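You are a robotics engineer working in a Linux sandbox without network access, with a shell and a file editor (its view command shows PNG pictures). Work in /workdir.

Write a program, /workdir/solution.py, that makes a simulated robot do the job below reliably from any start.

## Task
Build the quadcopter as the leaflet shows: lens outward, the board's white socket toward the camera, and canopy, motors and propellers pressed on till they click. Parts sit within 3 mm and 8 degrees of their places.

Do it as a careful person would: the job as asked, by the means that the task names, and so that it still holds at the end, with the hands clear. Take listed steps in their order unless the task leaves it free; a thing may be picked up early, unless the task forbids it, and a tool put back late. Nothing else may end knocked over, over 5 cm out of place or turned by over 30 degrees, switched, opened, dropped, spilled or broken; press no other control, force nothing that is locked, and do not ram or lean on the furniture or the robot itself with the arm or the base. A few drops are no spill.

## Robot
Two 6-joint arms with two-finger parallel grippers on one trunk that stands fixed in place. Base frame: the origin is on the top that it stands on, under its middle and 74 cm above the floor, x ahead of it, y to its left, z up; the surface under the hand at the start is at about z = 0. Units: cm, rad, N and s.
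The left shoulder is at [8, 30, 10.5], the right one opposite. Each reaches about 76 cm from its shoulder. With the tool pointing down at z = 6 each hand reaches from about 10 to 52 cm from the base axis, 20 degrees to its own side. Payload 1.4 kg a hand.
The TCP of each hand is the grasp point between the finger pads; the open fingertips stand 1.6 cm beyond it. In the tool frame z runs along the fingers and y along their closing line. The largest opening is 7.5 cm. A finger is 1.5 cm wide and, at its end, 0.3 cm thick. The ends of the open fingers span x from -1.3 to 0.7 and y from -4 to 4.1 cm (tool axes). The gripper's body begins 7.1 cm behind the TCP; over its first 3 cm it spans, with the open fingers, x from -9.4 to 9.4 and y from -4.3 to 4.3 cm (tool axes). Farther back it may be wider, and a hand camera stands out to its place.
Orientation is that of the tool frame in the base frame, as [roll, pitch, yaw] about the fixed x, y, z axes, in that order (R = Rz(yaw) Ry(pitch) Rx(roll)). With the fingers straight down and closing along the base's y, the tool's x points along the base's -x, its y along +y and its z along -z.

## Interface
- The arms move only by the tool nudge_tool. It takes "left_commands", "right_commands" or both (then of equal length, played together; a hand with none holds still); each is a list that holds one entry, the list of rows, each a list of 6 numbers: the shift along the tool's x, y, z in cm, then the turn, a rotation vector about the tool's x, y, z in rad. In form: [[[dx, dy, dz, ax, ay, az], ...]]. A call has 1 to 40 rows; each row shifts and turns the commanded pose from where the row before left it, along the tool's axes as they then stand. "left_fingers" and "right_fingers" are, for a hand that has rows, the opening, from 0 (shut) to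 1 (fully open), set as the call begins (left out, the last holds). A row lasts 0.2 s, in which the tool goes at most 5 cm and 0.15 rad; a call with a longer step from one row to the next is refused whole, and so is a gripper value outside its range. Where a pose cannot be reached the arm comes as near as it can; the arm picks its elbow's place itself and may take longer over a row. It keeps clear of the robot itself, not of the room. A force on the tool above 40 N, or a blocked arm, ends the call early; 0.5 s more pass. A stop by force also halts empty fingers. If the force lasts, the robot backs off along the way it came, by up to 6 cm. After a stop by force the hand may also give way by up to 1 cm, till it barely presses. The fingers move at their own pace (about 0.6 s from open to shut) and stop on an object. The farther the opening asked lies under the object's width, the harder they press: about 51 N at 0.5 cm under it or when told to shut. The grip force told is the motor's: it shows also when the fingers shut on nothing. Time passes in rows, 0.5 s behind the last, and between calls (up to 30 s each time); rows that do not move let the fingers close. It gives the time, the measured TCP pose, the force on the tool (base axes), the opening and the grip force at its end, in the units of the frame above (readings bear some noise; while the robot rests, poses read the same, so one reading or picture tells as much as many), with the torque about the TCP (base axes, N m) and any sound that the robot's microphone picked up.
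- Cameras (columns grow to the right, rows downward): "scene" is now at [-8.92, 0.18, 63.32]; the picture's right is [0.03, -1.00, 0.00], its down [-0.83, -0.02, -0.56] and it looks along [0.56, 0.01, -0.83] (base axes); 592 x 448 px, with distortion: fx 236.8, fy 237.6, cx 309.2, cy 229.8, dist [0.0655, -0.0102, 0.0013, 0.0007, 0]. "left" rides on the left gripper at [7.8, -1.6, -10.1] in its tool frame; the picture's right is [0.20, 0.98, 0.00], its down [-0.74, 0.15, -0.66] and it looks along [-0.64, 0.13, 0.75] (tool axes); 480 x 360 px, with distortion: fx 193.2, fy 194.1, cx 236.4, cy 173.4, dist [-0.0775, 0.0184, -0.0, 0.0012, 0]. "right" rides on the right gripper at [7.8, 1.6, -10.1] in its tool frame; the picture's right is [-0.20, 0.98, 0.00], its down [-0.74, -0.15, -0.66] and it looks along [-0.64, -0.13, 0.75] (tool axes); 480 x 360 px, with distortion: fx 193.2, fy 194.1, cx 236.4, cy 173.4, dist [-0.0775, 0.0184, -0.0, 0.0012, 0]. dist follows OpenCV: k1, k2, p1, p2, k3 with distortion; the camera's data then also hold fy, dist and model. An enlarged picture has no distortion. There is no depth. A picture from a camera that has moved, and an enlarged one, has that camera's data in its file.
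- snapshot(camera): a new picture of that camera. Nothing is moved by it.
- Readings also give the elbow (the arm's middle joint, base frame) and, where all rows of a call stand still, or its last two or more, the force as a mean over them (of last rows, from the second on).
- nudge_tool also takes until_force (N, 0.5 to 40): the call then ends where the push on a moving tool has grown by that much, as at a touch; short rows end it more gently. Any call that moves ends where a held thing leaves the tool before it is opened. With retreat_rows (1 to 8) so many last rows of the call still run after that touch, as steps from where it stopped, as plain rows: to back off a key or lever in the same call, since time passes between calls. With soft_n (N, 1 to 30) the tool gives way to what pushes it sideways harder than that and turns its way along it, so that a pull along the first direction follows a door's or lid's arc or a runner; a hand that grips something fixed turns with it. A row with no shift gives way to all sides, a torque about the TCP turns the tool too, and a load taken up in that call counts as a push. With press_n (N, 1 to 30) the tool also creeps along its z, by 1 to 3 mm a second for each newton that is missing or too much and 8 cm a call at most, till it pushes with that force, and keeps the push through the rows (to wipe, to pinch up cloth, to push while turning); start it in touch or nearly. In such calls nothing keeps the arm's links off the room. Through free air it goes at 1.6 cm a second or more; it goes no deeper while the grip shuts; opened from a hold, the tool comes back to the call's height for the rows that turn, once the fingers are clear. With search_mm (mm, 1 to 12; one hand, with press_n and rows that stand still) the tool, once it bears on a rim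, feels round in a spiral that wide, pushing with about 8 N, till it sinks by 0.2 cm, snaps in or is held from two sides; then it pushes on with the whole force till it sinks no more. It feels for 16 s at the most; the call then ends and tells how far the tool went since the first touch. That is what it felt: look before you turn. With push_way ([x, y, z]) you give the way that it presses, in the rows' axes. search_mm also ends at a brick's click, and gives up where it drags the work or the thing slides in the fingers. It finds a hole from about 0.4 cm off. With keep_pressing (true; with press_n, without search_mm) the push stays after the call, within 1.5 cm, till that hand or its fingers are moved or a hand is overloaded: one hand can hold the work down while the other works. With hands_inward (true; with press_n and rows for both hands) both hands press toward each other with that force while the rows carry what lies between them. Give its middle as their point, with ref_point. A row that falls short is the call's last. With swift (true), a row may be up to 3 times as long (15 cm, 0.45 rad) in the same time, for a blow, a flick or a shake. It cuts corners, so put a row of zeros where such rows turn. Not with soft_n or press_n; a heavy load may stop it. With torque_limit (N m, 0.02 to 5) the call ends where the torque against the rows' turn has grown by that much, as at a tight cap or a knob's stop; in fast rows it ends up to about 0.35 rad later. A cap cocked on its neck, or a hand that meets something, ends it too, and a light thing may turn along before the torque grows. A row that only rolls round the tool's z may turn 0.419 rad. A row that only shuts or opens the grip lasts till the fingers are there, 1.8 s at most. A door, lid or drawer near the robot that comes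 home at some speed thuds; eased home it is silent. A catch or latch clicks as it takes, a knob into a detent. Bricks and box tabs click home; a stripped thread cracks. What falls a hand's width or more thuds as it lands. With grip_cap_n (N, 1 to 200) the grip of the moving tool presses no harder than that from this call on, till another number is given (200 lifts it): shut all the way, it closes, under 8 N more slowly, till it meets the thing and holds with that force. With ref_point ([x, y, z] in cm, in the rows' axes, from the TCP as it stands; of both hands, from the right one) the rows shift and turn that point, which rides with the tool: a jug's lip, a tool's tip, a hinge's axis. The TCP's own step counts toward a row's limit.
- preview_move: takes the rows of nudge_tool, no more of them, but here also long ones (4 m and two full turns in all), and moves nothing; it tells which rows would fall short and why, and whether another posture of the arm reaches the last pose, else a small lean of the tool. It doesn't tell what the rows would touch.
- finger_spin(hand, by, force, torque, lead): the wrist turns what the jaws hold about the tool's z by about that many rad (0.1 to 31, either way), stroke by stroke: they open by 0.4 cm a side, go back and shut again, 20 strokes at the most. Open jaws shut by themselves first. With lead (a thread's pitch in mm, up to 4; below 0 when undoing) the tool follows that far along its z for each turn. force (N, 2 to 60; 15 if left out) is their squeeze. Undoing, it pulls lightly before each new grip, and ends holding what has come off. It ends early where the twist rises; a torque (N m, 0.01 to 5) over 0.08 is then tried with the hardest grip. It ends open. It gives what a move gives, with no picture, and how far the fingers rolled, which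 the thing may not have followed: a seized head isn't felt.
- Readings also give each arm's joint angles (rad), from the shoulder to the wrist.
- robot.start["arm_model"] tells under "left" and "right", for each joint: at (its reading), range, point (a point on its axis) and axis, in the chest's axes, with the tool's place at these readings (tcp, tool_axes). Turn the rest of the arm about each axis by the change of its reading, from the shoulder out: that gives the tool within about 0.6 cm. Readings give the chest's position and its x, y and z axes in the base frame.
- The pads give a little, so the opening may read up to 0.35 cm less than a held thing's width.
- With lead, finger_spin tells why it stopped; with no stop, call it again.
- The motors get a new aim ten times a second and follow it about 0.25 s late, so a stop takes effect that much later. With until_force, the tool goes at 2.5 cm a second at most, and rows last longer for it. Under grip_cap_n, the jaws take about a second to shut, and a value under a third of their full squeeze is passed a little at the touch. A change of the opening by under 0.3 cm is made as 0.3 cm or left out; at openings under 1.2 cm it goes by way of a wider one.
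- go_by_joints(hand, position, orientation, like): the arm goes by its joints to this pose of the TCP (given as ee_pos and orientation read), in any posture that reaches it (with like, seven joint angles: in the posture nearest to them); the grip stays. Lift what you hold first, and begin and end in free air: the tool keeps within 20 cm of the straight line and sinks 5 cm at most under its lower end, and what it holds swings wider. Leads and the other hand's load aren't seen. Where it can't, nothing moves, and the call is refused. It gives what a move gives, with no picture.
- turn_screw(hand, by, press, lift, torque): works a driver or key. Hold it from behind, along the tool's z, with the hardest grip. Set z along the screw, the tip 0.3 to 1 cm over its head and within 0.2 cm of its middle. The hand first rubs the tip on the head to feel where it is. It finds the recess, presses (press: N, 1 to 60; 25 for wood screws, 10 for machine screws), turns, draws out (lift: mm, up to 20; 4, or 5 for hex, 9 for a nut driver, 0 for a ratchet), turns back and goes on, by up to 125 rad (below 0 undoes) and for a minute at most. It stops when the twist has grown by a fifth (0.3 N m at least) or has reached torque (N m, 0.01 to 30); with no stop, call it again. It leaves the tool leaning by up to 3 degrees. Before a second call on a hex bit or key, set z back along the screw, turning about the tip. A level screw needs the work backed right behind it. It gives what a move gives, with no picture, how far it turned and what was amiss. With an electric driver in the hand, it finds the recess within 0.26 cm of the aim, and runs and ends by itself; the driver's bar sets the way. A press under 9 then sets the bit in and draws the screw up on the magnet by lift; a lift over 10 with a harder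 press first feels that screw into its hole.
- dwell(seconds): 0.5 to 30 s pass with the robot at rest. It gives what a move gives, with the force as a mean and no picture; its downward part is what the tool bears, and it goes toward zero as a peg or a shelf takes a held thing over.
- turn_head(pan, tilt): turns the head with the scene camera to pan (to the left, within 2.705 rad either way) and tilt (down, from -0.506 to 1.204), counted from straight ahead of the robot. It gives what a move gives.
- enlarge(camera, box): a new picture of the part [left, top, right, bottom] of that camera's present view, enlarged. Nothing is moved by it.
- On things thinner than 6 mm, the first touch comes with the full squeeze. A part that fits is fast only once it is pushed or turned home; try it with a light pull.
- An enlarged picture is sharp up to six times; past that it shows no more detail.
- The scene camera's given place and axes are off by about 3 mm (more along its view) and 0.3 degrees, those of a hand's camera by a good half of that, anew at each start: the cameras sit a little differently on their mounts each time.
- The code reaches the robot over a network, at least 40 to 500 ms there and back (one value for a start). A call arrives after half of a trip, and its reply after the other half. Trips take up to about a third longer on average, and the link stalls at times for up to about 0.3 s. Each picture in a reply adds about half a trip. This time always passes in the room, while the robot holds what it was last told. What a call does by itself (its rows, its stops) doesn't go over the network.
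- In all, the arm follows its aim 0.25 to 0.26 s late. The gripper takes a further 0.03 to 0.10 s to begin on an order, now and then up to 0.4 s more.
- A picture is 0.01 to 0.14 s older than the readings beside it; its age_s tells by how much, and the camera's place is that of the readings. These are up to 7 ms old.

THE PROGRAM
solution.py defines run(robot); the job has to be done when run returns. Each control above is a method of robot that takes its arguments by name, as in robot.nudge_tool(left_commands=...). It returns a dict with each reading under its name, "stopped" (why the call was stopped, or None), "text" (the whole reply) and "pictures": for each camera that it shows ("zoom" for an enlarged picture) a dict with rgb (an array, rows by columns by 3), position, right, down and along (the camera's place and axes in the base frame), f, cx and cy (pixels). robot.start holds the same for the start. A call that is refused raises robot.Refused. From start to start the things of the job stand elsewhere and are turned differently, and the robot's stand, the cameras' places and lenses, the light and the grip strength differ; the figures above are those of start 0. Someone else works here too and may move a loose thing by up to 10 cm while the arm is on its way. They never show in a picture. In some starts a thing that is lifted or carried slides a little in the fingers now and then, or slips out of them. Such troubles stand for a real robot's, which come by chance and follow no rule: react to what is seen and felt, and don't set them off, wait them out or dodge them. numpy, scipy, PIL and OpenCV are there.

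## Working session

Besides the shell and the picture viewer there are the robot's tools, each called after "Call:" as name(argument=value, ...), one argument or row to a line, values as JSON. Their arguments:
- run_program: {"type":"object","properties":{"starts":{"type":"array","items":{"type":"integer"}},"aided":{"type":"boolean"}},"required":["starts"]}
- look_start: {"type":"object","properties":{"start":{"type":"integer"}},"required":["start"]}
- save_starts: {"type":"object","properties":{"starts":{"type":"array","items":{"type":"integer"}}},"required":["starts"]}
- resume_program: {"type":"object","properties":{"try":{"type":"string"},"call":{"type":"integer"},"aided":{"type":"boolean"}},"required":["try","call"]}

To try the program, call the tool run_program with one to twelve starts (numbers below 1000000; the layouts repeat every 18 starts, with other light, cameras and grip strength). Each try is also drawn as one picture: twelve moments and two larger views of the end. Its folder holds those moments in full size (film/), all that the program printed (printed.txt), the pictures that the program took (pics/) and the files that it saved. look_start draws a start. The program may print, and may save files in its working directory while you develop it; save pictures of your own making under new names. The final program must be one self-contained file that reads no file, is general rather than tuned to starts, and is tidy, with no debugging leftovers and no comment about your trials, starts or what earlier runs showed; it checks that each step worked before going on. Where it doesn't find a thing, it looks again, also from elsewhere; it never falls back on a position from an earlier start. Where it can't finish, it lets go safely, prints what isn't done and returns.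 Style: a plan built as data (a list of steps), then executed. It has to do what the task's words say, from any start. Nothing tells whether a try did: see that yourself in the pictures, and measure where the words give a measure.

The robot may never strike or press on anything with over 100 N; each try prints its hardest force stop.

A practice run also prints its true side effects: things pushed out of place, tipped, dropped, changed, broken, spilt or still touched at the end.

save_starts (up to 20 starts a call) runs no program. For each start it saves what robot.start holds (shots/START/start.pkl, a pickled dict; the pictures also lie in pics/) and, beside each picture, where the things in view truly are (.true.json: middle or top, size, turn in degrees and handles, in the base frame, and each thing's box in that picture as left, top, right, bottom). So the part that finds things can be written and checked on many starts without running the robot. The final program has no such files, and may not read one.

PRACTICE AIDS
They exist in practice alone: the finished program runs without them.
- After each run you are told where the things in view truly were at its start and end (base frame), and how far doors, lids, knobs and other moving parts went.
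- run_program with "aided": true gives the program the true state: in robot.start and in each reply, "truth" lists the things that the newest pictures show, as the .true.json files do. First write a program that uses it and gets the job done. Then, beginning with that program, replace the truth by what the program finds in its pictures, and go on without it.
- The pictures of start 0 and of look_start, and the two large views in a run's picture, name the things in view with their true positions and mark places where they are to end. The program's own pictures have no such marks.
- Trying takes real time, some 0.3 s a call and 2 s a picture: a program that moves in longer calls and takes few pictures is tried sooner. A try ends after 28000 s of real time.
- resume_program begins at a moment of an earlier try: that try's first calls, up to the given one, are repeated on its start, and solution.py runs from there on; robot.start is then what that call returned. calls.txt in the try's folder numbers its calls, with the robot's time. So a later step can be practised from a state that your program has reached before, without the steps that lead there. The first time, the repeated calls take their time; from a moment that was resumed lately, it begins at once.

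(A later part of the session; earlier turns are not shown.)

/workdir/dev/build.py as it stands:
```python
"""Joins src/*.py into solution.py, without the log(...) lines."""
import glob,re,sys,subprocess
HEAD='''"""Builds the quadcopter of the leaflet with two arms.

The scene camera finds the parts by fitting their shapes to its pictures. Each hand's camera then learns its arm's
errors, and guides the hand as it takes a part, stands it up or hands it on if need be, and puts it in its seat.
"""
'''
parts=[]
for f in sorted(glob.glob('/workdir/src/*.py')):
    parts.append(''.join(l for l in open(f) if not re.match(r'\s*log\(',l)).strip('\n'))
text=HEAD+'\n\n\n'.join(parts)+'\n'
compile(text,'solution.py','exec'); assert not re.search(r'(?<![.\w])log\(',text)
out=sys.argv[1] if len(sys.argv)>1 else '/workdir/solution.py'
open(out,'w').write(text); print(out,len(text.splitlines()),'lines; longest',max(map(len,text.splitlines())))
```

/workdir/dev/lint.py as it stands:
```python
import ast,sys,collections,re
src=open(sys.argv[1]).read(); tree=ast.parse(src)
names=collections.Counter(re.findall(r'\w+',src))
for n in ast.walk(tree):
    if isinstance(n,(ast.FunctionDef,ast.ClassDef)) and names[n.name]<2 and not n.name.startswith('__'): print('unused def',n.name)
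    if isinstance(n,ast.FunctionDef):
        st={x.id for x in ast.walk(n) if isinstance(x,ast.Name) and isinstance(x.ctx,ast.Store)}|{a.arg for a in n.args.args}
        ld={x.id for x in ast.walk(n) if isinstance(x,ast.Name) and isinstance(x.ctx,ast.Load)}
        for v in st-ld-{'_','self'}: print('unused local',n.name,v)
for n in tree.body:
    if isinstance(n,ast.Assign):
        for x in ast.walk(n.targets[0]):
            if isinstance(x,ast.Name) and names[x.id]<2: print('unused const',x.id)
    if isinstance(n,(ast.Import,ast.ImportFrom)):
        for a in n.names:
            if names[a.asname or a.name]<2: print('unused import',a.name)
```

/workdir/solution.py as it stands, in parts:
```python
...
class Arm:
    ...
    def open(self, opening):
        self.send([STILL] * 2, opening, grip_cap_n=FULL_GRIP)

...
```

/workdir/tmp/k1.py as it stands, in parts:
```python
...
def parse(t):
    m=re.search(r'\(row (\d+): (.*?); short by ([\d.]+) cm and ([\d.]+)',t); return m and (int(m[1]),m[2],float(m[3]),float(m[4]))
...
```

View /workdir/tmp/a.png

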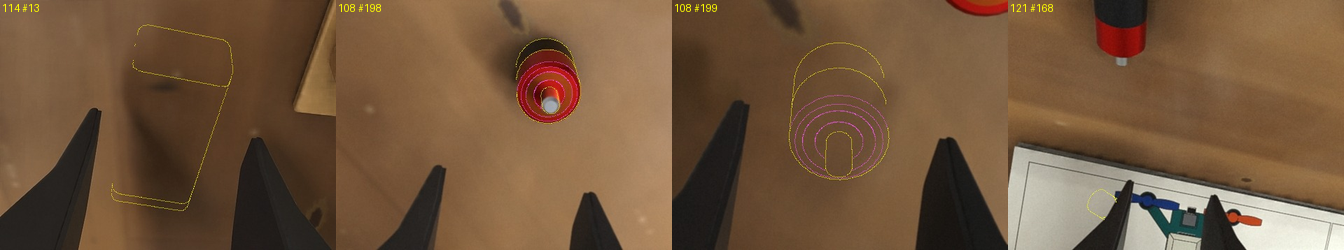

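```bash
cd /workdir && python3 dev/build.py && python3 dev/lint.py solution.py; wc -l solution.py; awk '{ if (length($0) > m) m = length($0) } END { print m }' solution.py; python3 -c "import ast;ast.parse(open('solution.py').read())"; diff tmp/built_040.py solution.py; cp solution.py tmp/built_042.py
```

```text
/workdir/solution.py 2013 lines; longest 120
unused def run
unused local landing start
2013 solution.py
120
1250a1251,1261
> def blotchiness(picture, place, others):
>     """How uneven the grey faces of the flight camera look in a pose: its dark lens hardly shows against them."""
>     corners = picture.project(apply(place, SHAPES["camera"].outer))
>     pixels = mesh(*np.linspace(corners.min(0), corners.max(0), 32).T).reshape(-1, 2)
>     _, body, paints, normals = picture.look_up(pixels, [(SHAPES["camera"], place), *others, *picture.hidden])
>     light, grey = sample(picture.chroma[2], pixels[None])[0], (body == 0) & (paints == "grey")
>     faces = [light[grey & (facing > 0.95)] for facing in np.abs(normals @ place[:3, :3]).T]
>     gaps = [np.abs(face - np.median(face)) for face in faces if len(face)]
>     return float(np.minimum(np.concatenate(gaps), 0.4).mean()) if gaps else 0.4
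> 
> 
1322,1323c1333,1338
<         usual = 0.1 * (self.kind != "motor")
<         return max(sightings, key=lambda s: s.score + usual * is_upright(s.pose), default=Sighting(0, None))
---
>         return max(sightings, key=self.rank, default=Sighting(0, None))
> 
>     def rank(self, sighting):
>         usual = self.kind != "motor" and is_upright(sighting.pose)
>         blotches = blotchiness(self.picture, sighting.pose, self.others) if self.kind == "camera" else 0
>         return sighting.score + 0.1 * usual - 5 * blotches
1841c1856
<             arm.send(arm.rows_through(arm.line(arm.tool, raised(arm.tool, -2), 0.15)), until_force=36)
---
>             arm.send(arm.rows_through(arm.line(arm.tool, raised(arm.tool, -3.2), 0.1)), until_force=35)
1850c1865,1866
<         miss = step_between(part.place, self.refit(picture, part, np.array([0.2] * 3 + [0.1] * 3), (16, 8, 4)))
---
>         seen = self.refit(picture, part, np.array([0.12, 0.12, 0.12, 0.03, 0.03, 0.1]), (16, 8, 4))
>         miss = step_between(part.place, seen)
```

```bash
cd /workdir && grep -n "def landing" -A22 solution.py
```

```text
1095:        def landing(arm, grasp, start, end, rest):
1096-            cost = crowding_cost(arm, end @ grasp.tool, grasp.width, GAP_TO_LEAVE, self.things, 0.5)
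1097-            return cost if cost == np.inf else cost + min(self.prospect(rest), 20 if turning else np.inf)
1098-
1099-        if limit < 7:
1100-            return None
1101-        takings, rolled, best, finds = self.takings(place, turning), turning and self.is_propeller, None, 0
1102-        takings = [option for arm in self.arms for option in [o for o in takings if o[1] is arm][:8]]
1103-        for spot_cost, x, y in self.spots():
1104-            options = []
1105-            for (cost, arm, grasp, start, turn, rest), yaw in itertools.product(takings, np.arange(12) * PI / 6):
1106-                end = raised(laid(self.part.shape, rot_z(yaw) @ turn, x, y), 0.3 * rolled)
1107-                options.append((cost + spot_cost + reach_cost(arm, end @ grasp.tool, rolled=rolled),
1108-                                arm, grasp, start, end, laid(self.part.shape, rot_z(yaw) @ rest, x, y)))
1109-            if found := cheapest(options, landing, limit):
1110-                best, limit = Move(*found), found[0]
1111-            finds += limit < 22 + takings[0][0] if takings else 5
1112-            if finds == 5:
1113-                break
1114-        return best
1115-
1116-    def sweep(self, place, limit):
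1117-        """The best move that turns a propeller where it lies, pushing a blade, if it costs under limit."""
--
1134:        def landing(end):
1135-            return crowding_cost(arm, end @ grasp.tool, grasp.width, GAP_TO_LEAVE, self.things, 0.5, -0.5)
1136-
1137-        grasp, turn = Grasp(inv(arm.grip), arm.held_width, 0), levelled((arm.tool @ arm.grip)[:3, :3])
1138-        ends = [(cost, laid(self.part.shape, rot_z(yaw) @ turn, x, y))
1139-                for cost, x, y in self.spots() for yaw in np.arange(12) * PI / 6]
1140-        best = cheapest([(cost + reach_cost(arm, end @ grasp.tool), end) for cost, end in ends], landing)
1141-        return best and Move(best[0], arm, grasp, self.part.place, best[1], best[1])
1142-
1143-
1144-# ---------------------------------------------------------------- recognising things in a picture
1145-
1146-# paint gives a kind away, on an area in cm2 at least; a sighting of it needs a least score;
1147-# ways: the attitudes in which it can lie, each with the yaw after which it looks the same again.
1148-Looks = namedtuple("Looks", "paint area least ways")
1149-FLAT, ON_SIDE, ON_END, OVER = np.eye(3), rot_y(PI / 2), rot_x(PI / 2), rot_x(PI)
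1150-PROPELLER_WAYS = [(FLAT, PI), (ON_END, 2 * PI), (OVER, PI)]
1151-LOOKS = {
1152-    "frame": Looks("teal", 12, 0.45, [(FLAT, 2 * PI)]),
1153-    "plank": Looks("pine", 40, 0.45, [(FLAT, PI)]),
1154-    "battery": Looks("yellow", 2, 0.4, [(FLAT, PI), (ON_SIDE, PI), (ON_END, PI)]),
1155-    "board": Looks("green", 2, 0.35, [(FLAT, 2 * PI)]),
1156-    "canopy": Looks("white", 5, 0.65, [(FLAT, PI / 2), (ON_END, 2 * PI), (OVER, PI / 2)]),
```

Call:
run_program(
  starts=[124,125,126,127,128,129,130,131,132,133,134,135],
)

```text
start 124: the program ran to its end; ended at 826 s after 624 calls; force stops 0; side effects: none; picture: runs/042_start124/film.png
truly, at the start (base frame, cm): quadcopter frame middle [17.5, 4.9, 2.0], turned -170.0 degrees; flight battery middle [44.1, 3.3, 0.8], turned -7.0 degrees; flight board middle [32.0, 20.3, 1.9], turned -88.0 degrees; flight camera middle [46.2, 20.9, 1.2], turned -28.0 degrees; quadcopter motor middle [18.5, 21.4, 0.9], turned -83.0 degrees; quadcopter motor middle [13.9, 22.4, 0.9], turned 47.0 degrees; quadcopter motor middle [43.6, 26.8, 0.9], turned 119.0 degrees; quadcopter motor middle [32.6, -1.5, 0.9], turned 14.0 degrees; orange propeller middle [44.5, -21.4, 0.6], turned 122.0 degrees; blue propeller middle [19.4, -15.6, 0.6], turned 23.0 degrees; orange propeller middle [24.3, -36.5, 0.6], turned 35.0 degrees; blue propeller middle [47.5, -36.3, 0.6], turned 54.0 degrees; white canopy middle [39.8, -5.7, 1.3], turned 74.0 degrees; propeller board middle [34.8, -24.5, 0.8], turned -90.0 degrees; board rest middle [32.0, 20.3, 0.7], turned -88.0 degrees; quadcopter leaflet middle [60.2, 4.1, 13.3], turned -92.0 degrees
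truly, at the end (base frame, cm): quadcopter frame middle [17.4, 4.9, 2.0], turned -170.0 degrees; flight battery middle [17.4, 5.0, 2.4], turned -170.0 degrees; flight board middle [17.4, 5.0, 4.1], turned -170.0 degrees; flight camera middle [16.5, 10.1, 2.8], turned -171.0 degrees; quadcopter motor middle [22.5, 12.1, 3.1], turned 91.0 degrees; quadcopter motor middle [10.2, 10.0, 3.1], turned -90.0 degrees; quadcopter motor middle [24.5, -0.1, 3.1], turned -19.0 degrees; quadcopter motor middle [12.3, -2.2, 3.1], turned 165.0 degrees; orange propeller middle [22.5, 12.1, 4.4], turned -170.0 degrees; blue propeller middle [10.2, 10.0, 4.4], turned 9.0 degrees; orange propeller middle [12.3, -2.2, 4.4], turned -170.0 degrees; blue propeller middle [24.5, -0.1, 4.4], turned 10.0 degrees; white canopy middle [17.4, 4.9, 4.5], turned -171.0 degrees; propeller board middle [34.8, -24.5, 0.8], turned -90.0 degrees; board rest middle [31.9, 20.3, 0.7], turned -88.0 degrees
The quadcopter is built.

start 125: the program ran to its end; ended at 793 s after 708 calls; force stops 0; side effects: none; picture: runs/042_start125/film.png
truly, at the start (base frame, cm): quadcopter frame middle [30.3, 10.0, 2.0], turned -90.0 degrees; flight battery middle [34.4, 22.2, 0.8], turned -79.0 degrees; flight board middle [37.4, 31.7, 1.9], turned -77.0 degrees; flight camera middle [44.0, 24.6, 1.2], turned 45.0 degrees; quadcopter motor middle [20.2, -0.6, 0.9], turned -74.0 degrees; quadcopter motor middle [24.7, 22.7, 0.9], turned -41.0 degrees; quadcopter motor middle [46.1, 7.8, 0.9], turned 178.0 degrees; quadcopter motor middle [33.1, 41.4, 0.9], turned 164.0 degrees; orange propeller middle [36.8, -4.0, 1.3], turned -68.0 degrees; blue propeller middle [38.7, -24.9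, 1.5], turned 111.0 degrees; orange propeller middle [11.8, -15.8, 0.6], turned -1.0 degrees; blue propeller middle [17.7, -7.1, 0.6], turned -23.0 degrees; white canopy middle [46.0, -11.1, 1.3], turned -31.0 degrees; board rest middle [37.4, 31.7, 0.7], turned -77.0 degrees; propeller board middle [35.1, -15.6, 0.8], turned -91.0 degrees; quadcopter leaflet middle [62.0, 9.2, 13.3], turned -89.0 degrees
truly, at the end (base frame, cm): quadcopter frame middle [30.4, 10.0, 2.0], turned -89.0 degrees; flight battery middle [30.4, 10.0, 2.4], turned -89.0 degrees; flight board middle [30.3, 10.0, 4.1], turned -89.0 degrees; flight camera middle [25.2, 10.0, 2.8], turned -89.0 degrees; quadcopter motor middle [24.2, 3.8, 3.1], turned -164.0 degrees; quadcopter motor middle [24.1, 16.2, 3.1], turned 108.0 degrees; quadcopter motor middle [36.6, 3.9, 3.1], turned -68.0 degrees; quadcopter motor middle [36.5, 16.3, 3.1], turned 120.0 degrees; orange propeller middle [24.1, 16.2, 4.4], turned -89.0 degrees; blue propeller middle [36.5, 16.3, 4.4], turned -89.0 degrees; orange propeller middle [36.6, 3.9, 4.4], turned -90.0 degrees; blue propeller middle [24.2, 3.8, 4.4], turned -89.0 degrees; white canopy middle [30.4, 10.0, 4.5], turned 0.0 degrees; board rest middle [37.4, 31.7, 0.7], turned -77.0 degrees; propeller board middle [35.1, -15.6, 0.8], turned -91.0 degrees
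front left motor: the motor is not where it was
rear left motor: the motor is no longer where it was
The quadcopter is built.

start 126: the program ran to its end; ended at 891 s after 874 calls; force stops 0; side effects: none; picture: runs/042_start126/film.png
truly, at the start (base frame, cm): quadcopter frame middle [31.3, 10.9, 2.0], turned -85.0 degrees; flight battery middle [20.2, 25.4, 0.8], turned 55.0 degrees; flight board middle [30.6, 27.8, 1.9], turned -68.0 degrees; quadcopter motor middle [17.7, 3.0, 0.9], turned -11.0 degrees; quadcopter motor middle [38.2, 44.3, 0.9], turned -13.0 degrees; quadcopter motor middle [42.3, 33.1, 0.9], turned -11.0 degrees; quadcopter motor middle [16.8, 17.7, 0.9], turned 158.0 degrees; orange propeller middle [29.3, -3.1, 0.6], turned -118.0 degrees; blue propeller middle [14.1, -6.6, 0.6], turned -10.0 degrees; orange propeller middle [44.9, 2.2, 0.6], turned 130.0 degrees; blue propeller middle [33.7, -29.1, 1.5], turned -109.0 degrees; white canopy middle [46.5, 13.1, 1.3], turned -85.0 degrees; board rest middle [30.6, 27.8, 0.7], turned -68.0 degrees; propeller board middle [33.0, -19.6, 0.8], turned -120.0 degrees; quadcopter leaflet middle [61.8, 6.7, 13.3], turned -89.0 degrees
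truly, at the end (base frame, cm): quadcopter frame middle [31.4, 10.8, 2.0], turned -86.0 degrees; flight battery middle [31.4, 10.8, 2.4], turned -86.0 degrees; flight board middle [31.4, 10.7, 4.1], turned -86.0 degrees; flight camera middle [26.2, 10.5, 2.8], turned -86.0 degrees; quadcopter motor middle [25.7, 4.2, 3.1], turned -6.0 degrees; quadcopter motor middle [37.2, 17.4, 3.1], turned -147.0 degrees; quadcopter motor middle [38.0, 5.0, 3.1], turned -107.0 degrees; orange propeller middle [24.8, 16.6, 4.4], turned -86.0 degrees; blue propeller middle [25.7, 4.2, 4.4], turned -86.0 degrees; orange propeller middle [38.0, 5.0, 4.4], turned 94.0 degrees; blue propeller middle [37.2, 17.4, 4.4], turned -86.0 degrees; white canopy middle [31.4, 10.8, 4.5], turned -86.0 degrees; board rest middle [30.6, 27.8, 0.7], turned -68.0 degrees; propeller board middle [33.0, -19.6, 0.8], turned -120.0 degrees
rear right motor: the motor is not where it was
check the whole, hands clear: the quadcopter is not to be seen
check the whole, hands clear: the quadcopter is not to be seen
check the whole, hands clear: the quadcopter is not to be seen
check the whole, hands clear: the quadcopter is not to be seen
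check the whole, hands clear: the quadcopter is not to be seen
check the whole, hands clear: the quadcopter is not to be seen
check the whole, hands clear: the quadcopter is not to be seen
check the whole, hands clear: the quadcopter is not to be seen
Not done: check the whole, hands clear

start 127: the program ran to its end; ended at 825 s after 689 calls; force stops 0; side effects: none; picture: runs/042_start127/film.png
truly, at the start (base frame, cm): quadcopter frame middle [22.8, 7.4, 2.0], turned -81.0 degrees; flight battery middle [31.4, 34.0, 0.8], turned 176.0 degrees; flight board middle [36.0, 24.3, 1.9], turned -122.0 degrees; flight camera middle [23.3, 33.1, 1.2], turned 50.0 degrees; quadcopter motor middle [38.2, 15.3, 0.9], turned -116.0 degrees; quadcopter motor middle [44.7, 46.0, 0.9], turned 5.0 degrees; quadcopter motor middle [34.6, 9.6, 0.9], turned 155.0 degrees; quadcopter motor middle [46.6, 17.0, 0.9], turned 178.0 degrees; orange propeller middle [42.4, -29.5, 0.6], turned 14.0 degrees; blue propeller middle [17.6, -15.4, 0.6], turned -137.0 degrees; orange propeller middle [40.9, 4.0, 0.6], turned -96.0 degrees; blue propeller middle [34.0, -13.8, 1.5], turned 95.0 degrees; white canopy middle [46.1, -1.6, 1.3], turned -90.0 degrees; board rest middle [36.0, 24.3, 0.7], turned -122.0 degrees; propeller board middle [34.8, -14.5, 0.8], turned -90.0 degrees; quadcopter leaflet middle [60.9, 10.0, 13.3], turned -90.0 degrees
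truly, at the end (base frame, cm): quadcopter frame middle [23.0, 7.2, 2.0], turned -82.0 degrees; flight battery middle [22.9, 7.2, 2.4], turned 98.0 degrees; flight board middle [22.9, 7.1, 4.1], turned -82.0 degrees; flight camera middle [17.8, 6.4, 2.8], turned -82.0 degrees; quadcopter motor middle [17.7, 0.2, 3.1], turned -64.0 degrees; quadcopter motor middle [28.2, 14.2, 3.1], turned -40.0 degrees; quadcopter motor middle [16.0, 12.4, 3.1], turned -156.0 degrees; quadcopter motor middle [30.0, 1.9, 3.1], turned -170.0 degrees; orange propeller middle [30.0, 1.9, 4.4], turned 98.0 degrees; blue propeller middle [17.7, 0.2, 4.4], turned -82.0 degrees; orange propeller middle [16.0, 12.4, 4.4], turned -82.0 degrees; blue propeller middle [28.2, 14.2, 4.4], turned 99.0 degrees; white canopy middle [23.0, 7.2, 4.5], turned -82.0 degrees; board rest middle [36.0, 24.3, 0.7], turned -122.0 degrees; propeller board middle [34.8, -14.5, 0.8], turned -90.0 degrees
front right motor: the left arm was stopped: stopped in row 24 (left hand): the held thing left the tool; the commanded pose is now the measured one
rear left motor: the left arm was stopped: stopped in row 6 (left hand): the held thing left the tool; the commanded pose is now the measured one
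rear left motor: the left arm was stopped: stopped in row 17 (left hand): the held thing left the tool; the commanded pose is now the measured one
The quadcopter is built.

start 128: the program ran to its end; ended at 1027 s after 773 calls; force stops 0; side effects: none; picture: runs/042_start128/film.png
truly, at the start (base frame, cm): quadcopter frame middle [17.4, -2.9, 2.0], turned 89.0 degrees; flight battery middle [13.3, 10.2, 0.8], turned -75.0 degrees; flight board middle [38.9, 20.5, 1.9], turned -106.0 degrees; flight camera middle [32.4, 16.5, 1.2], turned 5.0 degrees; quadcopter motor middle [40.4, -2.6, 0.9], turned -32.0 degrees; quadcopter motor middle [31.6, 8.1, 0.9], turned -39.0 degrees; quadcopter motor middle [32.0, 29.3, 0.9], turned -79.0 degrees; quadcopter motor middle [27.4, 14.7, 0.9], turned 151.0 degrees; orange propeller middle [13.9, -20.5, 0.6], turned 4.0 degrees; blue propeller middle [27.9, -21.7, 1.5], turned -114.0 degrees; orange propeller middle [38.7, -10.5, 0.6], turned -173.0 degrees; blue propeller middle [21.7, -18.3, 0.6], turned -89.0 degrees; white canopy middle [43.6, -27.7, 1.3], turned -166.0 degrees; board rest middle [38.9, 20.5, 0.7], turned -106.0 degrees; propeller board middle [30.8, -25.6, 0.8], turned -88.0 degrees; quadcopter leaflet middle [56.4, 0.8, 13.3], turned -91.0 degrees
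truly, at the end (base frame, cm): quadcopter frame middle [17.6, -3.1, 2.0], turned 89.0 degrees; flight battery middle [17.5, -3.1, 2.4], turned -91.0 degrees; flight board middle [17.6, -3.1, 4.1], turned 88.0 degrees; flight camera middle [22.7, -3.2, 2.8], turned 89.0 degrees; quadcopter motor middle [23.6, -9.5, 3.1], turned 163.0 degrees; quadcopter motor middle [23.9, 2.9, 3.1], turned 138.0 degrees; quadcopter motor middle [11.2, -9.2, 3.1], turned -66.0 degrees; quadcopter motor middle [11.5, 3.2, 3.1], turned 95.0 degrees; orange propeller middle [11.5, 3.2, 4.4], turned 88.0 degrees; blue propeller middle [11.2, -9.2, 4.4], turned -91.0 degrees; orange propeller middle [23.6, -9.5, 4.4], turned -92.0 degrees; blue propeller middle [23.9, 2.9, 4.4], turned 89.0 degrees; white canopy middle [17.6, -3.1, 4.5], turned -91.0 degrees; propeller board middle [30.8, -25.6, 0.8], turned -88.0 degrees; board rest middle [38.9, 20.5, 0.7], turned -106.0 degrees
battery into its tray: the left arm was stopped: stopped in row 6 (left hand): the held thing left the tool; the commanded pose is now the measured one
camera into its pocket, lens outward: the camera is not where it was
front right motor: the right arm was stopped: stopped in row 20 (right hand): the held thing left the tool; the commanded pose is now the measured one
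rear left motor: the left arm was stopped: stopped in row 18 (left hand): the held thing left the tool; the commanded pose is now the measured one
front right propeller: the orange slides off its seat
The quadcopter is built.

start 129: the program ran to its end; ended at 839 s after 623 calls; force stops 0; side effects: none; picture: runs/042_start129/film.png
truly, at the start (base frame, cm): quadcopter frame middle [21.6, 15.6, 2.0], turned 55.0 degrees; flight battery middle [45.3, 37.5, 0.8], turned 36.0 degrees; flight board middle [45.5, 27.4, 1.9], turned -94.0 degrees; flight camera middle [37.8, 26.4, 1.2], turned -112.0 degrees; quadcopter motor middle [38.7, 38.4, 0.9], turned -59.0 degrees; quadcopter motor middle [37.1, 5.1, 0.9], turned -2.0 degrees; quadcopter motor middle [47.7, 21.2, 0.9], turned -126.0 degrees; quadcopter motor middle [34.4, 31.4, 0.9], turned -52.0 degrees; orange propeller middle [40.7, 0.2, 1.5], turned 4.0 degrees; blue propeller middle [24.8, -25.6, 0.6], turned 18.0 degrees; orange propeller middle [39.0, 18.5, 0.6], turned 25.0 degrees; blue propeller middle [41.7, -6.6, 1.5], turned 166.0 degrees; white canopy middle [43.6, 9.5, 1.3], turned -104.0 degrees; board rest middle [45.5, 27.4, 0.7], turned -94.0 degrees; propeller board middle [41.9, -9.3, 0.8], turned -82.0 degrees; quadcopter leaflet middle [62.1, 11.8, 13.3], turned -90.0 degrees
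truly, at the end (base frame, cm): quadcopter frame middle [21.8, 15.4, 2.0], turned 55.0 degrees; flight battery middle [21.9, 15.4, 2.4], turned 55.0 degrees; flight board middle [21.9, 15.4, 4.1], turned 55.0 degrees; flight camera middle [26.1, 12.4, 2.8], turned 54.0 degrees; quadcopter motor middle [20.4, 24.1, 3.1], turned 98.0 degrees; quadcopter motor middle [23.3, 6.8, 3.1], turned 103.0 degrees; quadcopter motor middle [13.2, 14.0, 3.1], turned -123.0 degrees; quadcopter motor middle [30.5, 16.9, 3.1], turned 87.0 degrees; orange propeller middle [23.3, 6.8, 4.4], turned 54.0 degrees; blue propeller middle [13.2, 14.0, 4.4], turned 54.0 degrees; orange propeller middle [20.4, 24.1, 4.4], turned 55.0 degrees; blue propeller middle [30.5, 16.9, 4.4], turned 55.0 degrees; white canopy middle [21.8, 15.4, 4.5], turned -125.0 degrees; board rest middle [45.5, 27.4, 0.7], turned -94.0 degrees; propeller board middle [41.9, -9.3, 0.8], turned -82.0 degrees
The quadcopter is built.

start 130: the program ran to its end; ended at 704 s after 632 calls; force stops 0; side effects: none; picture: runs/042_start130/film.png
truly, at the start (base frame, cm): quadcopter frame middle [18.0, -9.3, 2.0], turned 98.0 degrees; flight battery middle [40.2, 20.0, 0.8], turned -148.0 degrees; flight board middle [37.7, 8.6, 1.9], turned -61.0 degrees; flight camera middle [28.3, 4.4, 1.2], turned -114.0 degrees; quadcopter motor middle [11.0, 2.6, 0.9], turned -41.0 degrees; quadcopter motor middle [45.1, 10.7, 0.9], turned -150.0 degrees; quadcopter motor middle [21.8, 5.9, 0.9], turned 174.0 degrees; quadcopter motor middle [35.3, -0.2, 0.9], turned 175.0 degrees; blue propeller middle [44.5, -15.4, 0.6], turned 122.0 degrees; orange propeller middle [31.9, -13.0, 0.6], turned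 -85.0 degrees; blue propeller middle [49.8, -43.1, 0.6], turned -14.0 degrees; white canopy middle [40.7, -29.2, 1.3], turned -64.0 degrees; propeller board middle [23.1, -34.1, 0.8], turned -64.0 degrees; board rest middle [37.7, 8.6, 0.7], turned -61.0 degrees; quadcopter leaflet middle [60.9, -10.0, 13.3], turned -90.0 degrees; scrap tray middle [18.8, 56.5, 1.1], turned -90.0 degrees
truly, at the end (base frame, cm): quadcopter frame middle [18.0, -9.4, 2.0], turned 98.0 degrees; flight battery middle [18.1, -9.4, 2.4], turned -82.0 degrees; flight board middle [18.0, -9.3, 4.1], turned 98.0 degrees; flight camera middle [23.1, -8.7, 2.8], turned 98.0 degrees; quadcopter motor middle [11.0, -4.0, 3.1], turned 102.0 degrees; quadcopter motor middle [12.7, -16.3, 3.1], turned -101.0 degrees; quadcopter motor middle [23.3, -2.4, 3.1], turned -51.0 degrees; quadcopter motor middle [25.0, -14.7, 3.1], turned -164.0 degrees; orange propeller middle [11.0, -4.0, 4.4], turned 97.0 degrees; blue propeller middle [23.3, -2.4, 4.4], turned 98.0 degrees; orange propeller middle [25.0, -14.7, 4.4], turned -83.0 degrees; blue propeller middle [12.7, -16.3, 4.4], turned 97.0 degrees; white canopy middle [18.0, -9.4, 4.5], turned -83.0 degrees; propeller board middle [23.1, -34.1, 0.8], turned -64.0 degrees; board rest middle [37.7, 8.6, 0.7], turned -61.0 degrees; scrap tray middle [18.8, 56.5, 1.1], turned -90.0 degrees
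rear left motor: the motor is not where it was
The quadcopter is built.

start 131: the program ran to its end; ended at 678 s after 618 calls; force stops 0; side effects: none; picture: runs/042_start131/film.png
truly, at the start (base frame, cm): quadcopter frame middle [27.8, 1.4, 2.0], turned 99.0 degrees; flight battery middle [43.3, 25.0, 0.8], turned -83.0 degrees; flight board middle [44.4, 16.3, 1.9], turned -97.0 degrees; flight camera middle [44.9, 7.9, 1.2], turned 23.0 degrees; quadcopter motor middle [41.7, -7.0, 0.9], turned 3.0 degrees; quadcopter motor middle [51.4, 34.0, 0.9], turned 148.0 degrees; quadcopter motor middle [23.0, 14.4, 0.9], turned -145.0 degrees; quadcopter motor middle [31.7, 20.4, 0.9], turned 2.0 degrees; orange propeller middle [39.1, 1.3, 0.6], turned 89.0 degrees; blue propeller middle [20.2, -13.7, 0.6], turned -178.0 degrees; orange propeller middle [41.3, -18.1, 1.5], turned 105.0 degrees; blue propeller middle [16.2, -21.3, 0.6], turned -41.0 degrees; white canopy middle [45.7, 0.4, 1.3], turned 71.0 degrees; propeller board middle [40.7, -26.5, 0.8], turned -75.0 degrees; board rest middle [44.4, 16.3, 0.7], turned -97.0 degrees; quadcopter leaflet middle [60.9, 0.0, 13.3], turned -90.0 degrees
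truly, at the end (base frame, cm): quadcopter frame middle [28.1, 1.2, 2.0], turned 100.0 degrees; flight battery middle [28.1, 1.1, 2.4], turned -80.0 degrees; flight board middle [28.1, 1.1, 4.1], turned 100.0 degrees; flight camera middle [33.3, 2.1, 2.8], turned 101.0 degrees; quadcopter motor middle [35.3, -3.8, 3.1], turned -27.0 degrees; quadcopter motor middle [23.1, -6.0, 3.1], turned 55.0 degrees; quadcopter motor middle [33.1, 8.4, 3.1], turned -122.0 degrees; quadcopter motor middle [20.9, 6.2, 3.1], turned 68.0 degrees; orange propeller middle [35.3, -3.8, 4.4], turned 100.0 degrees; blue propeller middle [33.1, 8.4, 4.4], turned 100.0 degrees; orange propeller middle [20.9, 6.2, 4.4], turned 100.0 degrees; blue propeller middle [23.1, -6.0, 4.4], turned 100.0 degrees; white canopy middle [28.1, 1.2, 4.5], turned 10.0 degrees; propeller board middle [40.7, -26.5, 0.8], turned -75.0 degrees; board rest middle [44.4, 16.3, 0.7], turned -97.0 degrees
The quadcopter is built.

start 132: the program ran to its end; ended at 916 s after 609 calls; force stops 0; side effects: none; picture: runs/042_start132/film.png
truly, at the start (base frame, cm): quadcopter frame middle [26.7, -2.4, 2.0], turned -93.0 degrees; flight battery middle [33.3, 20.3, 0.8], turned 169.0 degrees; flight board middle [40.2, 23.3, 1.9], turned -96.0 degrees; flight camera middle [30.9, 35.2, 1.2], turned -56.0 degrees; quadcopter motor middle [30.9, 26.2, 0.9], turned 24.0 degrees; quadcopter motor middle [22.4, 19.1, 0.9], turned 49.0 degrees; quadcopter motor middle [15.7, 10.2, 0.9], turned 93.0 degrees; quadcopter motor middle [50.3, 24.1, 0.9], turned -45.0 degrees; orange propeller middle [43.3, 7.5, 0.6], turned -113.0 degrees; blue propeller middle [53.7, -30.2, 0.6], turned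 43.0 degrees; orange propeller middle [15.4, -22.7, 0.6], turned 173.0 degrees; blue propeller middle [41.9, -6.0, 0.6], turned -180.0 degrees; white canopy middle [23.2, -35.6, 1.3], turned 14.0 degrees; board rest middle [40.2, 23.3, 0.7], turned -96.0 degrees; propeller board middle [34.8, -24.5, 0.8], turned -90.0 degrees; quadcopter leaflet middle [60.4, -0.6, 13.3], turned -93.0 degrees
truly, at the end (base frame, cm): quadcopter frame middle [18.1, 0.6, 2.0], turned -95.0 degrees; flight battery middle [18.1, 0.5, 2.4], turned -95.0 degrees; flight board middle [18.1, 0.5, 4.1], turned -96.0 degrees; flight camera middle [12.9, 1.0, 2.8], turned -95.0 degrees; quadcopter motor middle [23.7, -6.2, 3.1], turned 169.0 degrees; quadcopter motor middle [11.4, -5.0, 3.1], turned -28.0 degrees; quadcopter motor middle [12.6, 7.3, 3.1], turned -131.0 degrees; quadcopter motor middle [24.9, 6.1, 3.1], turned -69.0 degrees; orange propeller middle [23.7, -6.2, 4.4], turned -95.0 degrees; blue propeller middle [24.9, 6.1, 4.4], turned 84.0 degrees; orange propeller middle [12.6, 7.3, 4.4], turned -96.0 degrees; blue propeller middle [11.4, -5.0, 4.4], turned -96.0 degrees; white canopy middle [18.1, 0.6, 4.5], turned 85.0 degrees; propeller board middle [34.8, -24.5, 0.8], turned -90.0 degrees; board rest middle [40.2, 23.3, 0.7], turned -96.0 degrees
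calibrate the left arm: the frame is not where it was
rear right motor: the left arm was stopped: stopped in row 2 (left hand): the held thing left the tool; the commanded pose is now the measured one
The quadcopter is built.

start 133: the program ran to its end; ended at 833 s after 626 calls; force stops 0; side effects: none; picture: runs/042_start133/film.png
truly, at the start (base frame, cm): quadcopter frame middle [14.3, -0.1, 2.0], turned -82.0 degrees; flight battery middle [39.7, 6.5, 0.8], turned 44.0 degrees; flight board middle [30.8, 5.0, 1.9], turned -96.0 degrees; flight camera middle [25.4, 38.1, 1.2], turned 39.0 degrees; quadcopter motor middle [41.4, 16.9, 0.9], turned 89.0 degrees; quadcopter motor middle [21.2, 13.7, 0.9], turned -65.0 degrees; quadcopter motor middle [48.1, 27.9, 0.9], turned -92.0 degrees; quadcopter motor middle [14.7, 19.9, 0.9], turned 101.0 degrees; orange propeller middle [28.8, 17.8, 0.6], turned 37.0 degrees; blue propeller middle [22.9, -36.0, 0.6], turned -14.0 degrees; orange propeller middle [30.1, -26.8, 1.5], turned 15.0 degrees; blue propeller middle [21.1, -14.3, 0.6], turned -106.0 degrees; white canopy middle [45.9, -1.2, 1.3], turned -81.0 degrees; propeller board middle [34.8, -24.5, 0.8], turned -90.0 degrees; board rest middle [30.8, 5.0, 0.7], turned -96.0 degrees; quadcopter leaflet middle [61.5, 1.8, 13.3], turned -91.0 degrees
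truly, at the end (base frame, cm): quadcopter frame middle [14.3, -0.2, 2.0], turned -83.0 degrees; flight battery middle [14.2, -0.2, 2.4], turned -84.0 degrees; flight camera middle [9.1, -0.8, 2.8], turned -83.0 degrees; quadcopter motor middle [21.1, -5.7, 3.1], turned 126.0 degrees; quadcopter motor middle [7.4, 5.2, 3.1], turned -145.0 degrees; quadcopter motor middle [19.7, 6.6, 3.1], turned 133.0 degrees; quadcopter motor middle [8.8, -7.1, 3.1], turned 155.0 degrees; orange propeller middle [7.4, 5.2, 4.4], turned -83.0 degrees; blue propeller middle [19.7, 6.6, 4.4], turned 97.0 degrees; orange propeller middle [21.1, -5.7, 4.4], turned 97.0 degrees; blue propeller middle [8.8, -7.1, 4.4], turned -83.0 degrees; white canopy middle [14.3, -0.2, 4.5], turned 6.0 degrees; propeller board middle [34.8, -24.5, 0.8], turned -90.0 degrees; board rest middle [30.8, 5.0, 0.7], turned -96.0 degrees
front left motor: the left arm was stopped: stopped in row 5 (left hand): the held thing left the tool; the commanded pose is now the measured one
front left motor: the motor is not where it was
The quadcopter is built.

start 134: the program ran to its end; ended at 942 s after 669 calls; force stops 0; side effects: none; picture: runs/042_start134/film.png
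truly, at the start (base frame, cm): quadcopter frame middle [40.7, -3.1, 2.0], turned -79.0 degrees; flight battery middle [19.3, 17.4, 0.8], turned -58.0 degrees; flight board middle [35.7, 11.2, 1.9], turned -102.0 degrees; flight camera middle [28.7, 27.2, 1.2], turned 121.0 degrees; quadcopter motor middle [23.2, 32.4, 0.9], turned 47.0 degrees; quadcopter motor middle [49.5, 21.9, 0.9], turned -134.0 degrees; quadcopter motor middle [26.4, 2.0, 0.9], turned 41.0 degrees; quadcopter motor middle [23.2, -5.4, 0.9], turned 11.0 degrees; orange propeller middle [49.3, -34.9, 0.6], turned 135.0 degrees; blue propeller middle [18.9, 8.0, 0.6], turned -54.0 degrees; orange propeller middle [13.9, -7.4, 0.6], turned 25.0 degrees; blue propeller middle [29.2, -38.9, 0.6], turned 139.0 degrees; white canopy middle [45.4, -23.9, 1.3], turned -27.0 degrees; propeller board middle [34.8, -24.5, 0.8], turned -90.0 degrees; board rest middle [35.7, 11.2, 0.7], turned -102.0 degrees; quadcopter leaflet middle [61.1, -3.1, 13.3], turned -90.0 degrees
truly, at the end (base frame, cm): quadcopter frame middle [40.7, -3.0, 2.0], turned -79.0 degrees; flight battery middle [40.8, -3.0, 2.4], turned -79.0 degrees; flight board middle [40.8, -3.0, 4.1], turned -79.0 degrees; flight camera middle [35.7, -4.0, 2.8], turned -79.0 degrees; quadcopter motor middle [45.7, 4.2, 3.1], turned -108.0 degrees; quadcopter motor middle [48.0, -7.9, 3.1], turned 137.0 degrees; quadcopter motor middle [33.5, 1.9, 3.1], turned -8.0 degrees; quadcopter motor middle [35.8, -10.3, 3.1], turned 173.0 degrees; orange propeller middle [48.0, -7.9, 4.4], turned -79.0 degrees; blue propeller middle [35.8, -10.3, 4.4], turned 101.0 degrees; orange propeller middle [33.5, 1.9, 4.4], turned 101.0 degrees; blue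 propeller middle [45.7, 4.2, 4.4], turned -78.0 degrees; white canopy middle [40.7, -3.0, 4.5], turned -79.0 degrees; propeller board middle [34.8, -24.5, 0.8], turned -90.0 degrees; board rest middle [35.7, 11.2, 0.7], turned -102.0 degrees
canopy over the board: the right arm was stopped: stopped in row 5 (right hand): the held thing left the tool; the commanded pose is now the measured one
The quadcopter is built.

start 135: the program ran to its end; ended at 804 s after 578 calls; force stops 0; side effects: none; picture: runs/042_start135/film.png
truly, at the start (base frame, cm): quadcopter frame middle [17.1, 1.7, 2.0], turned -93.0 degrees; flight battery middle [30.1, 33.4, 0.8], turned 117.0 degrees; flight board middle [35.1, 16.6, 1.9], turned -60.0 degrees; flight camera middle [40.3, 24.8, 1.2], turned 50.0 degrees; quadcopter motor middle [30.1, 2.3, 0.9], turned -177.0 degrees; quadcopter motor middle [17.5, 12.8, 0.9], turned -59.0 degrees; quadcopter motor middle [30.3, -4.0, 0.9], turned -124.0 degrees; quadcopter motor middle [5.8, 10.4, 0.9], turned -67.0 degrees; orange propeller middle [38.3, -28.0, 0.6], turned 141.0 degrees; blue propeller middle [-0.5, -19.6, 0.6], turned -135.0 degrees; orange propeller middle [12.7, -21.7, 0.6], turned 91.0 degrees; blue propeller middle [24.4, -27.1, 1.5], turned 161.0 degrees; white canopy middle [35.4, -12.8, 1.3], turned -88.0 degrees; board rest middle [35.1, 16.6, 0.7], turned -60.0 degrees; propeller board middle [25.3, -25.6, 0.8], turned -88.0 degrees; quadcopter leaflet middle [50.9, 0.0, 13.3], turned -90.0 degrees
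truly, at the end (base frame, cm): quadcopter frame middle [17.2, 1.8, 2.0], turned -93.0 degrees; flight battery middle [17.3, 1.8, 2.4], turned 87.0 degrees; flight board middle [17.2, 1.8, 4.1], turned -93.0 degrees; flight camera middle [12.0, 2.0, 2.8], turned -92.0 degrees; quadcopter motor middle [23.7, 7.7, 3.1], turned 107.0 degrees; quadcopter motor middle [10.7, -4.1, 3.1], turned -48.0 degrees; quadcopter motor middle [23.1, -4.7, 3.1], turned -147.0 degrees; quadcopter motor middle [11.3, 8.3, 3.1], turned -52.0 degrees; orange propeller middle [23.1, -4.7, 4.4], turned -93.0 degrees; blue propeller middle [10.7, -4.1, 4.4], turned -93.0 degrees; orange propeller middle [11.3, 8.3, 4.4], turned 87.0 degrees; blue propeller middle [23.7, 7.7, 4.4], turned -93.0 degrees; white canopy middle [17.2, 1.8, 4.5], turned -2.0 degrees; propeller board middle [25.3, -25.6, 0.8], turned -88.0 degrees; board rest middle [35.1, 16.7, 0.7], turned -60.0 degrees
The quadcopter is built.
```

View /workdir/runs/042_start126/film.png

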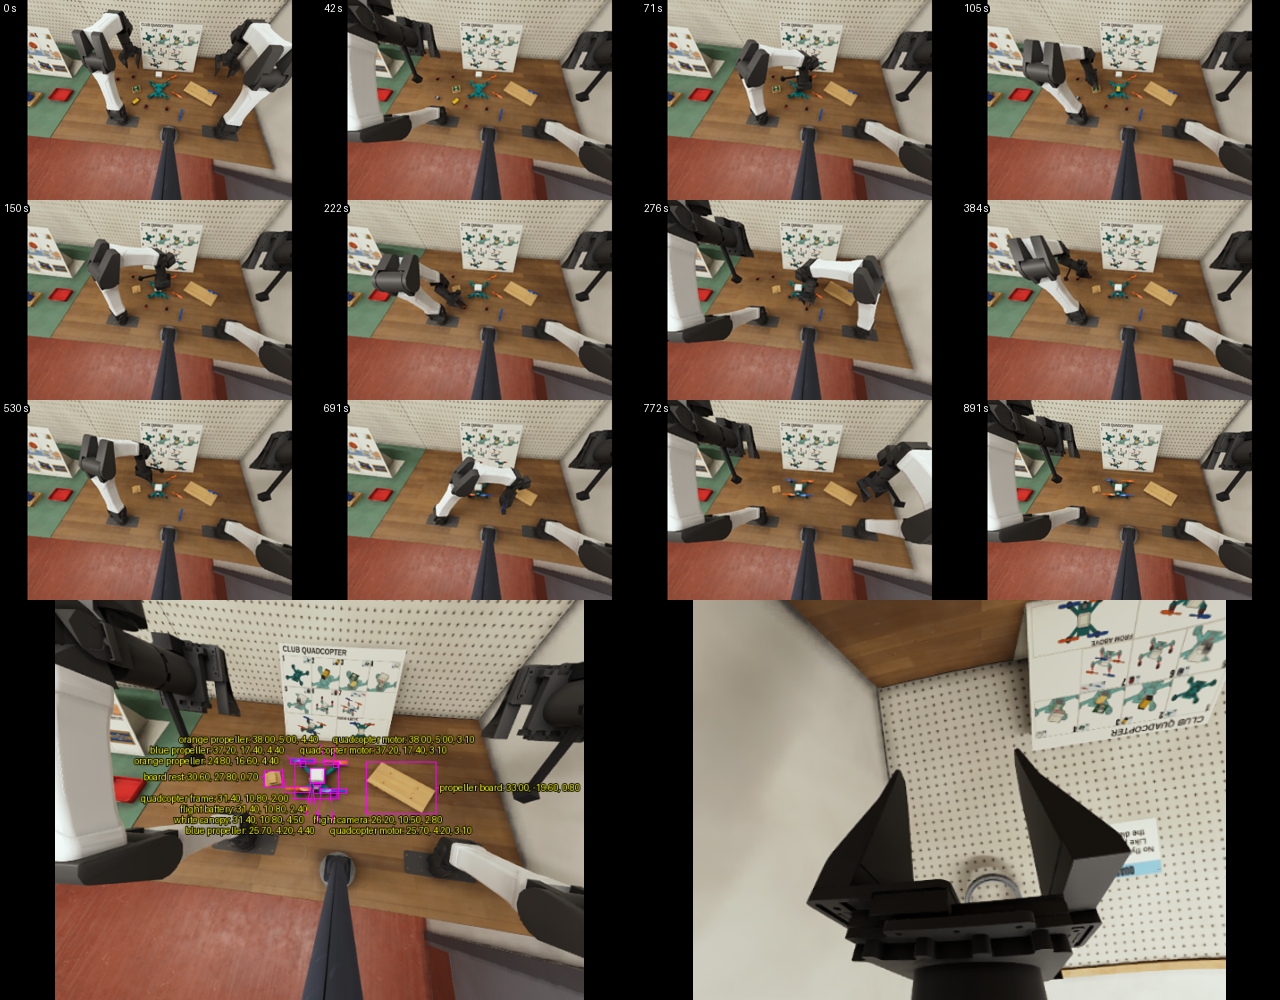

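```bash
cd /workdir && cat src/i_job.py && tail -30 runs/042_start126/calls.txt | cut -c1-200; ls runs/042_start126 runs/042_start126/pics | tail -30
```

```text
# ---------------------------------------------------------------- the job

Step = namedtuple("Step", "name action arguments")
ATTEMPTS = 8


class Job(Hands):
    """The kinds of step that the plan is made of."""

    def __init__(self, robot, stock):
        super().__init__(robot, stock)
        self.failed = []  # the moves of the present step that did not come off

    def built_in(self, kind, place):
        return [part for part in self.of_kind(kind) if part.seat is not None and norm(part.seat[:2, 3] - place[:2]) < 1]

    def next_move(self, kind, seat):
        loose = [part for part in self.of_kind(kind) if part.seat is None]
        loose.sort(key=lambda p: (not is_upright(p.place), norm(p.middle - seat[:3, 3])))
        for look_closer, part in itertools.product((False, True), loose):
            if look_closer:
                self.inspect(part)
            for _ in range(20):
                if not (move := Planner(self.arms, part, seat, self.things, self.failed).next_move()):
                    break
                log('MOVE', move.arm.side, move.rest is not None, np.degrees(lean_of(move.start @ move.grasp.tool)), np.degrees(lean_of(move.end @ move.grasp.tool)), move.cost, move.grasp.width)
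                if all(self.can_reach(move.arm, place @ move.grasp.tool) for place in (move.start, move.end)):
                    return part, move
        raise Trouble(f"no {kind} is within reach" if loose else f"no {kind} is to be seen")

    def build(self, kind, place, base=None):
        """Builds a part in at a place in the frame, or squarely on the base part that sits there."""
        place, yaw = np.array(place, float), 0.0
        for part in self.built_in(base, place):
            place[:2], yaw = part.seat[:2, 3], 0 if base == "motor" else yaw_of(part.seat)
        for _ in range(12):
            if self.built_in(kind, place):
                return
            part, move = self.next_move(kind, self.frame.place @ pose(place, rot_z(yaw)))
            self.failed.append(move)
            if not self.reach_for(move, part):
                continue
            if not move.grasp.width:
                self.sweep(move, part)
                continue
            self.take(move, part)
            if move.rest is None:
                self.build_in(move)
            else:
                self.set_down(move)
            self.failed.pop()
        if not self.built_in(kind, place):
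            raise Trouble(f"no way was found to get the {kind} to its place")

    def check_all(self):
        """With the hands clear: the quadcopter is there, with the parts that hold the others down in their places."""
        for arm in self.arms:
            self.park(arm)
        if not self.note_frame(self.overview()):
            raise Trouble("the quadcopter is not to be seen")
        picture = self.frame_view()
        log('survey', picture, self.things)
        for kind in ("canopy", *PROPELLERS):
            for part in self.of_kind(kind):
                self.refit(picture, part, np.array([0.2, 0.2, 0.02, 0.01, 0.01, 0.1]), (10, 5, 3))

    def start_afresh(self):
        self.free_hands()
        self.look_over()
        if all(arm.errors.any() for arm in self.arms):
            self.look_for_missing()

    def see_through(self, step):
        """Does a step, starting afresh after each trouble. Tells whether it got done."""
        self.failed = []
        for arm in self.arms:
            arm.declined = []
        for attempt in range(ATTEMPTS):
            try:
                if attempt:
                    self.start_afresh()
                step.action(self, *step.arguments)
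                return True
            except (Trouble, self.robot.Refused, ValueError, LookupError, cv2.error) as trouble:
                print(f"{step.name}: {trouble}")
                log('Trouble', trouble, '' if isinstance(trouble, Trouble) else __import__('traceback').format_exc())
        return False

    def give_up(self):
        for tidy in (self.free_hands, *(partial(self.park, arm) for arm in self.arms)):
            try:
                tidy()
            except Trouble as trouble:
                print(f"while clearing away: {trouble}")


# The corners of the frame as seen with its nose ahead, and the colour of the propeller on each.
ROTORS = [("front right", -CUP, -CUP, "orange"), ("front left", CUP, -CUP, "blue"),
          ("rear left", CUP, CUP, "orange"), ("rear right", -CUP, CUP, "blue")]
PLAN = [
    Step("look over the bench", Job.look_over, ()),
    *(Step(f"calibrate the {side} arm", Job.calibrate, (side,)) for side in SIDES),
    Step("look for hidden parts", Job.look_for_missing, ()),
    Step("battery into its tray", Job.build, ("battery", (0, 0, DECK))),
    Step("board onto the posts, socket to the nose", Job.build, ("board", (0, 0, 3.43))),
    Step("canopy over the board", Job.build, ("canopy", (0, 0, 3.2), "board")),
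    Step("camera into its pocket, lens outward", Job.build, ("camera", (0, POCKET, DECK))),
    *(Step(f"{name} motor", Job.build, ("motor", (x, y, 1.6))) for name, x, y, _ in ROTORS),
    *(Step(f"{name} propeller", Job.build, (colour, (x, y, 3.8), "motor")) for name, x, y, colour in ROTORS),
    Step("check the whole, hands clear", Job.check_all, ())]


def run(robot):
    job = Job(robot, Counter(step.arguments[0] for step in PLAN if step.action is Job.build))
    for index, step in enumerate(PLAN):
        log('=====', step.name, job)
        if not job.see_through(step):
            job.give_up()
            print("Not done:", "; ".join(step.name for step in PLAN[index:]))
            return
    print("The quadcopter is built.")
845 870.1 s enlarge
846 870.3 s enlarge
847 871.2 s preview_move
848 874.0 s nudge_tool
849 874.2 s enlarge
850 874.4 s enlarge
851 874.6 s enlarge
852 874.8 s enlarge
853 875.1 s preview_move
854 879.8 s nudge_tool
855 879.9 s enlarge
856 880.1 s enlarge
857 880.3 s enlarge
858 880.5 s enlarge
859 880.9 s preview_move
860 883.4 s nudge_tool
861 883.5 s preview_move
862 885.8 s nudge_tool
863 885.9 s enlarge
864 886.1 s enlarge
865 886.3 s enlarge
866 886.5 s enlarge
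867 888.0 s preview_move
868 890.2 s nudge_tool
869 890.3 s enlarge
870 890.5 s enlarge
871 890.7 s enlarge
872 890.9 s enlarge
873 891.1 s enlarge
874 891.4 s enlarge
905_zoom.json
905_zoom.png
908_zoom.json
908_zoom.png
909_zoom.json
909_zoom.png
910_zoom.json
910_zoom.png
911_zoom.json
911_zoom.png
916_zoom.json
916_zoom.png
917_zoom.json
917_zoom.png
918_zoom.json
918_zoom.png
919_zoom.json
919_zoom.png
922_zoom.json
922_zoom.png
923_zoom.json
923_zoom.png
924_zoom.json
924_zoom.png
925_zoom.json
925_zoom.png
926_zoom.json
926_zoom.png
927_zoom.json
927_zoom.png
```

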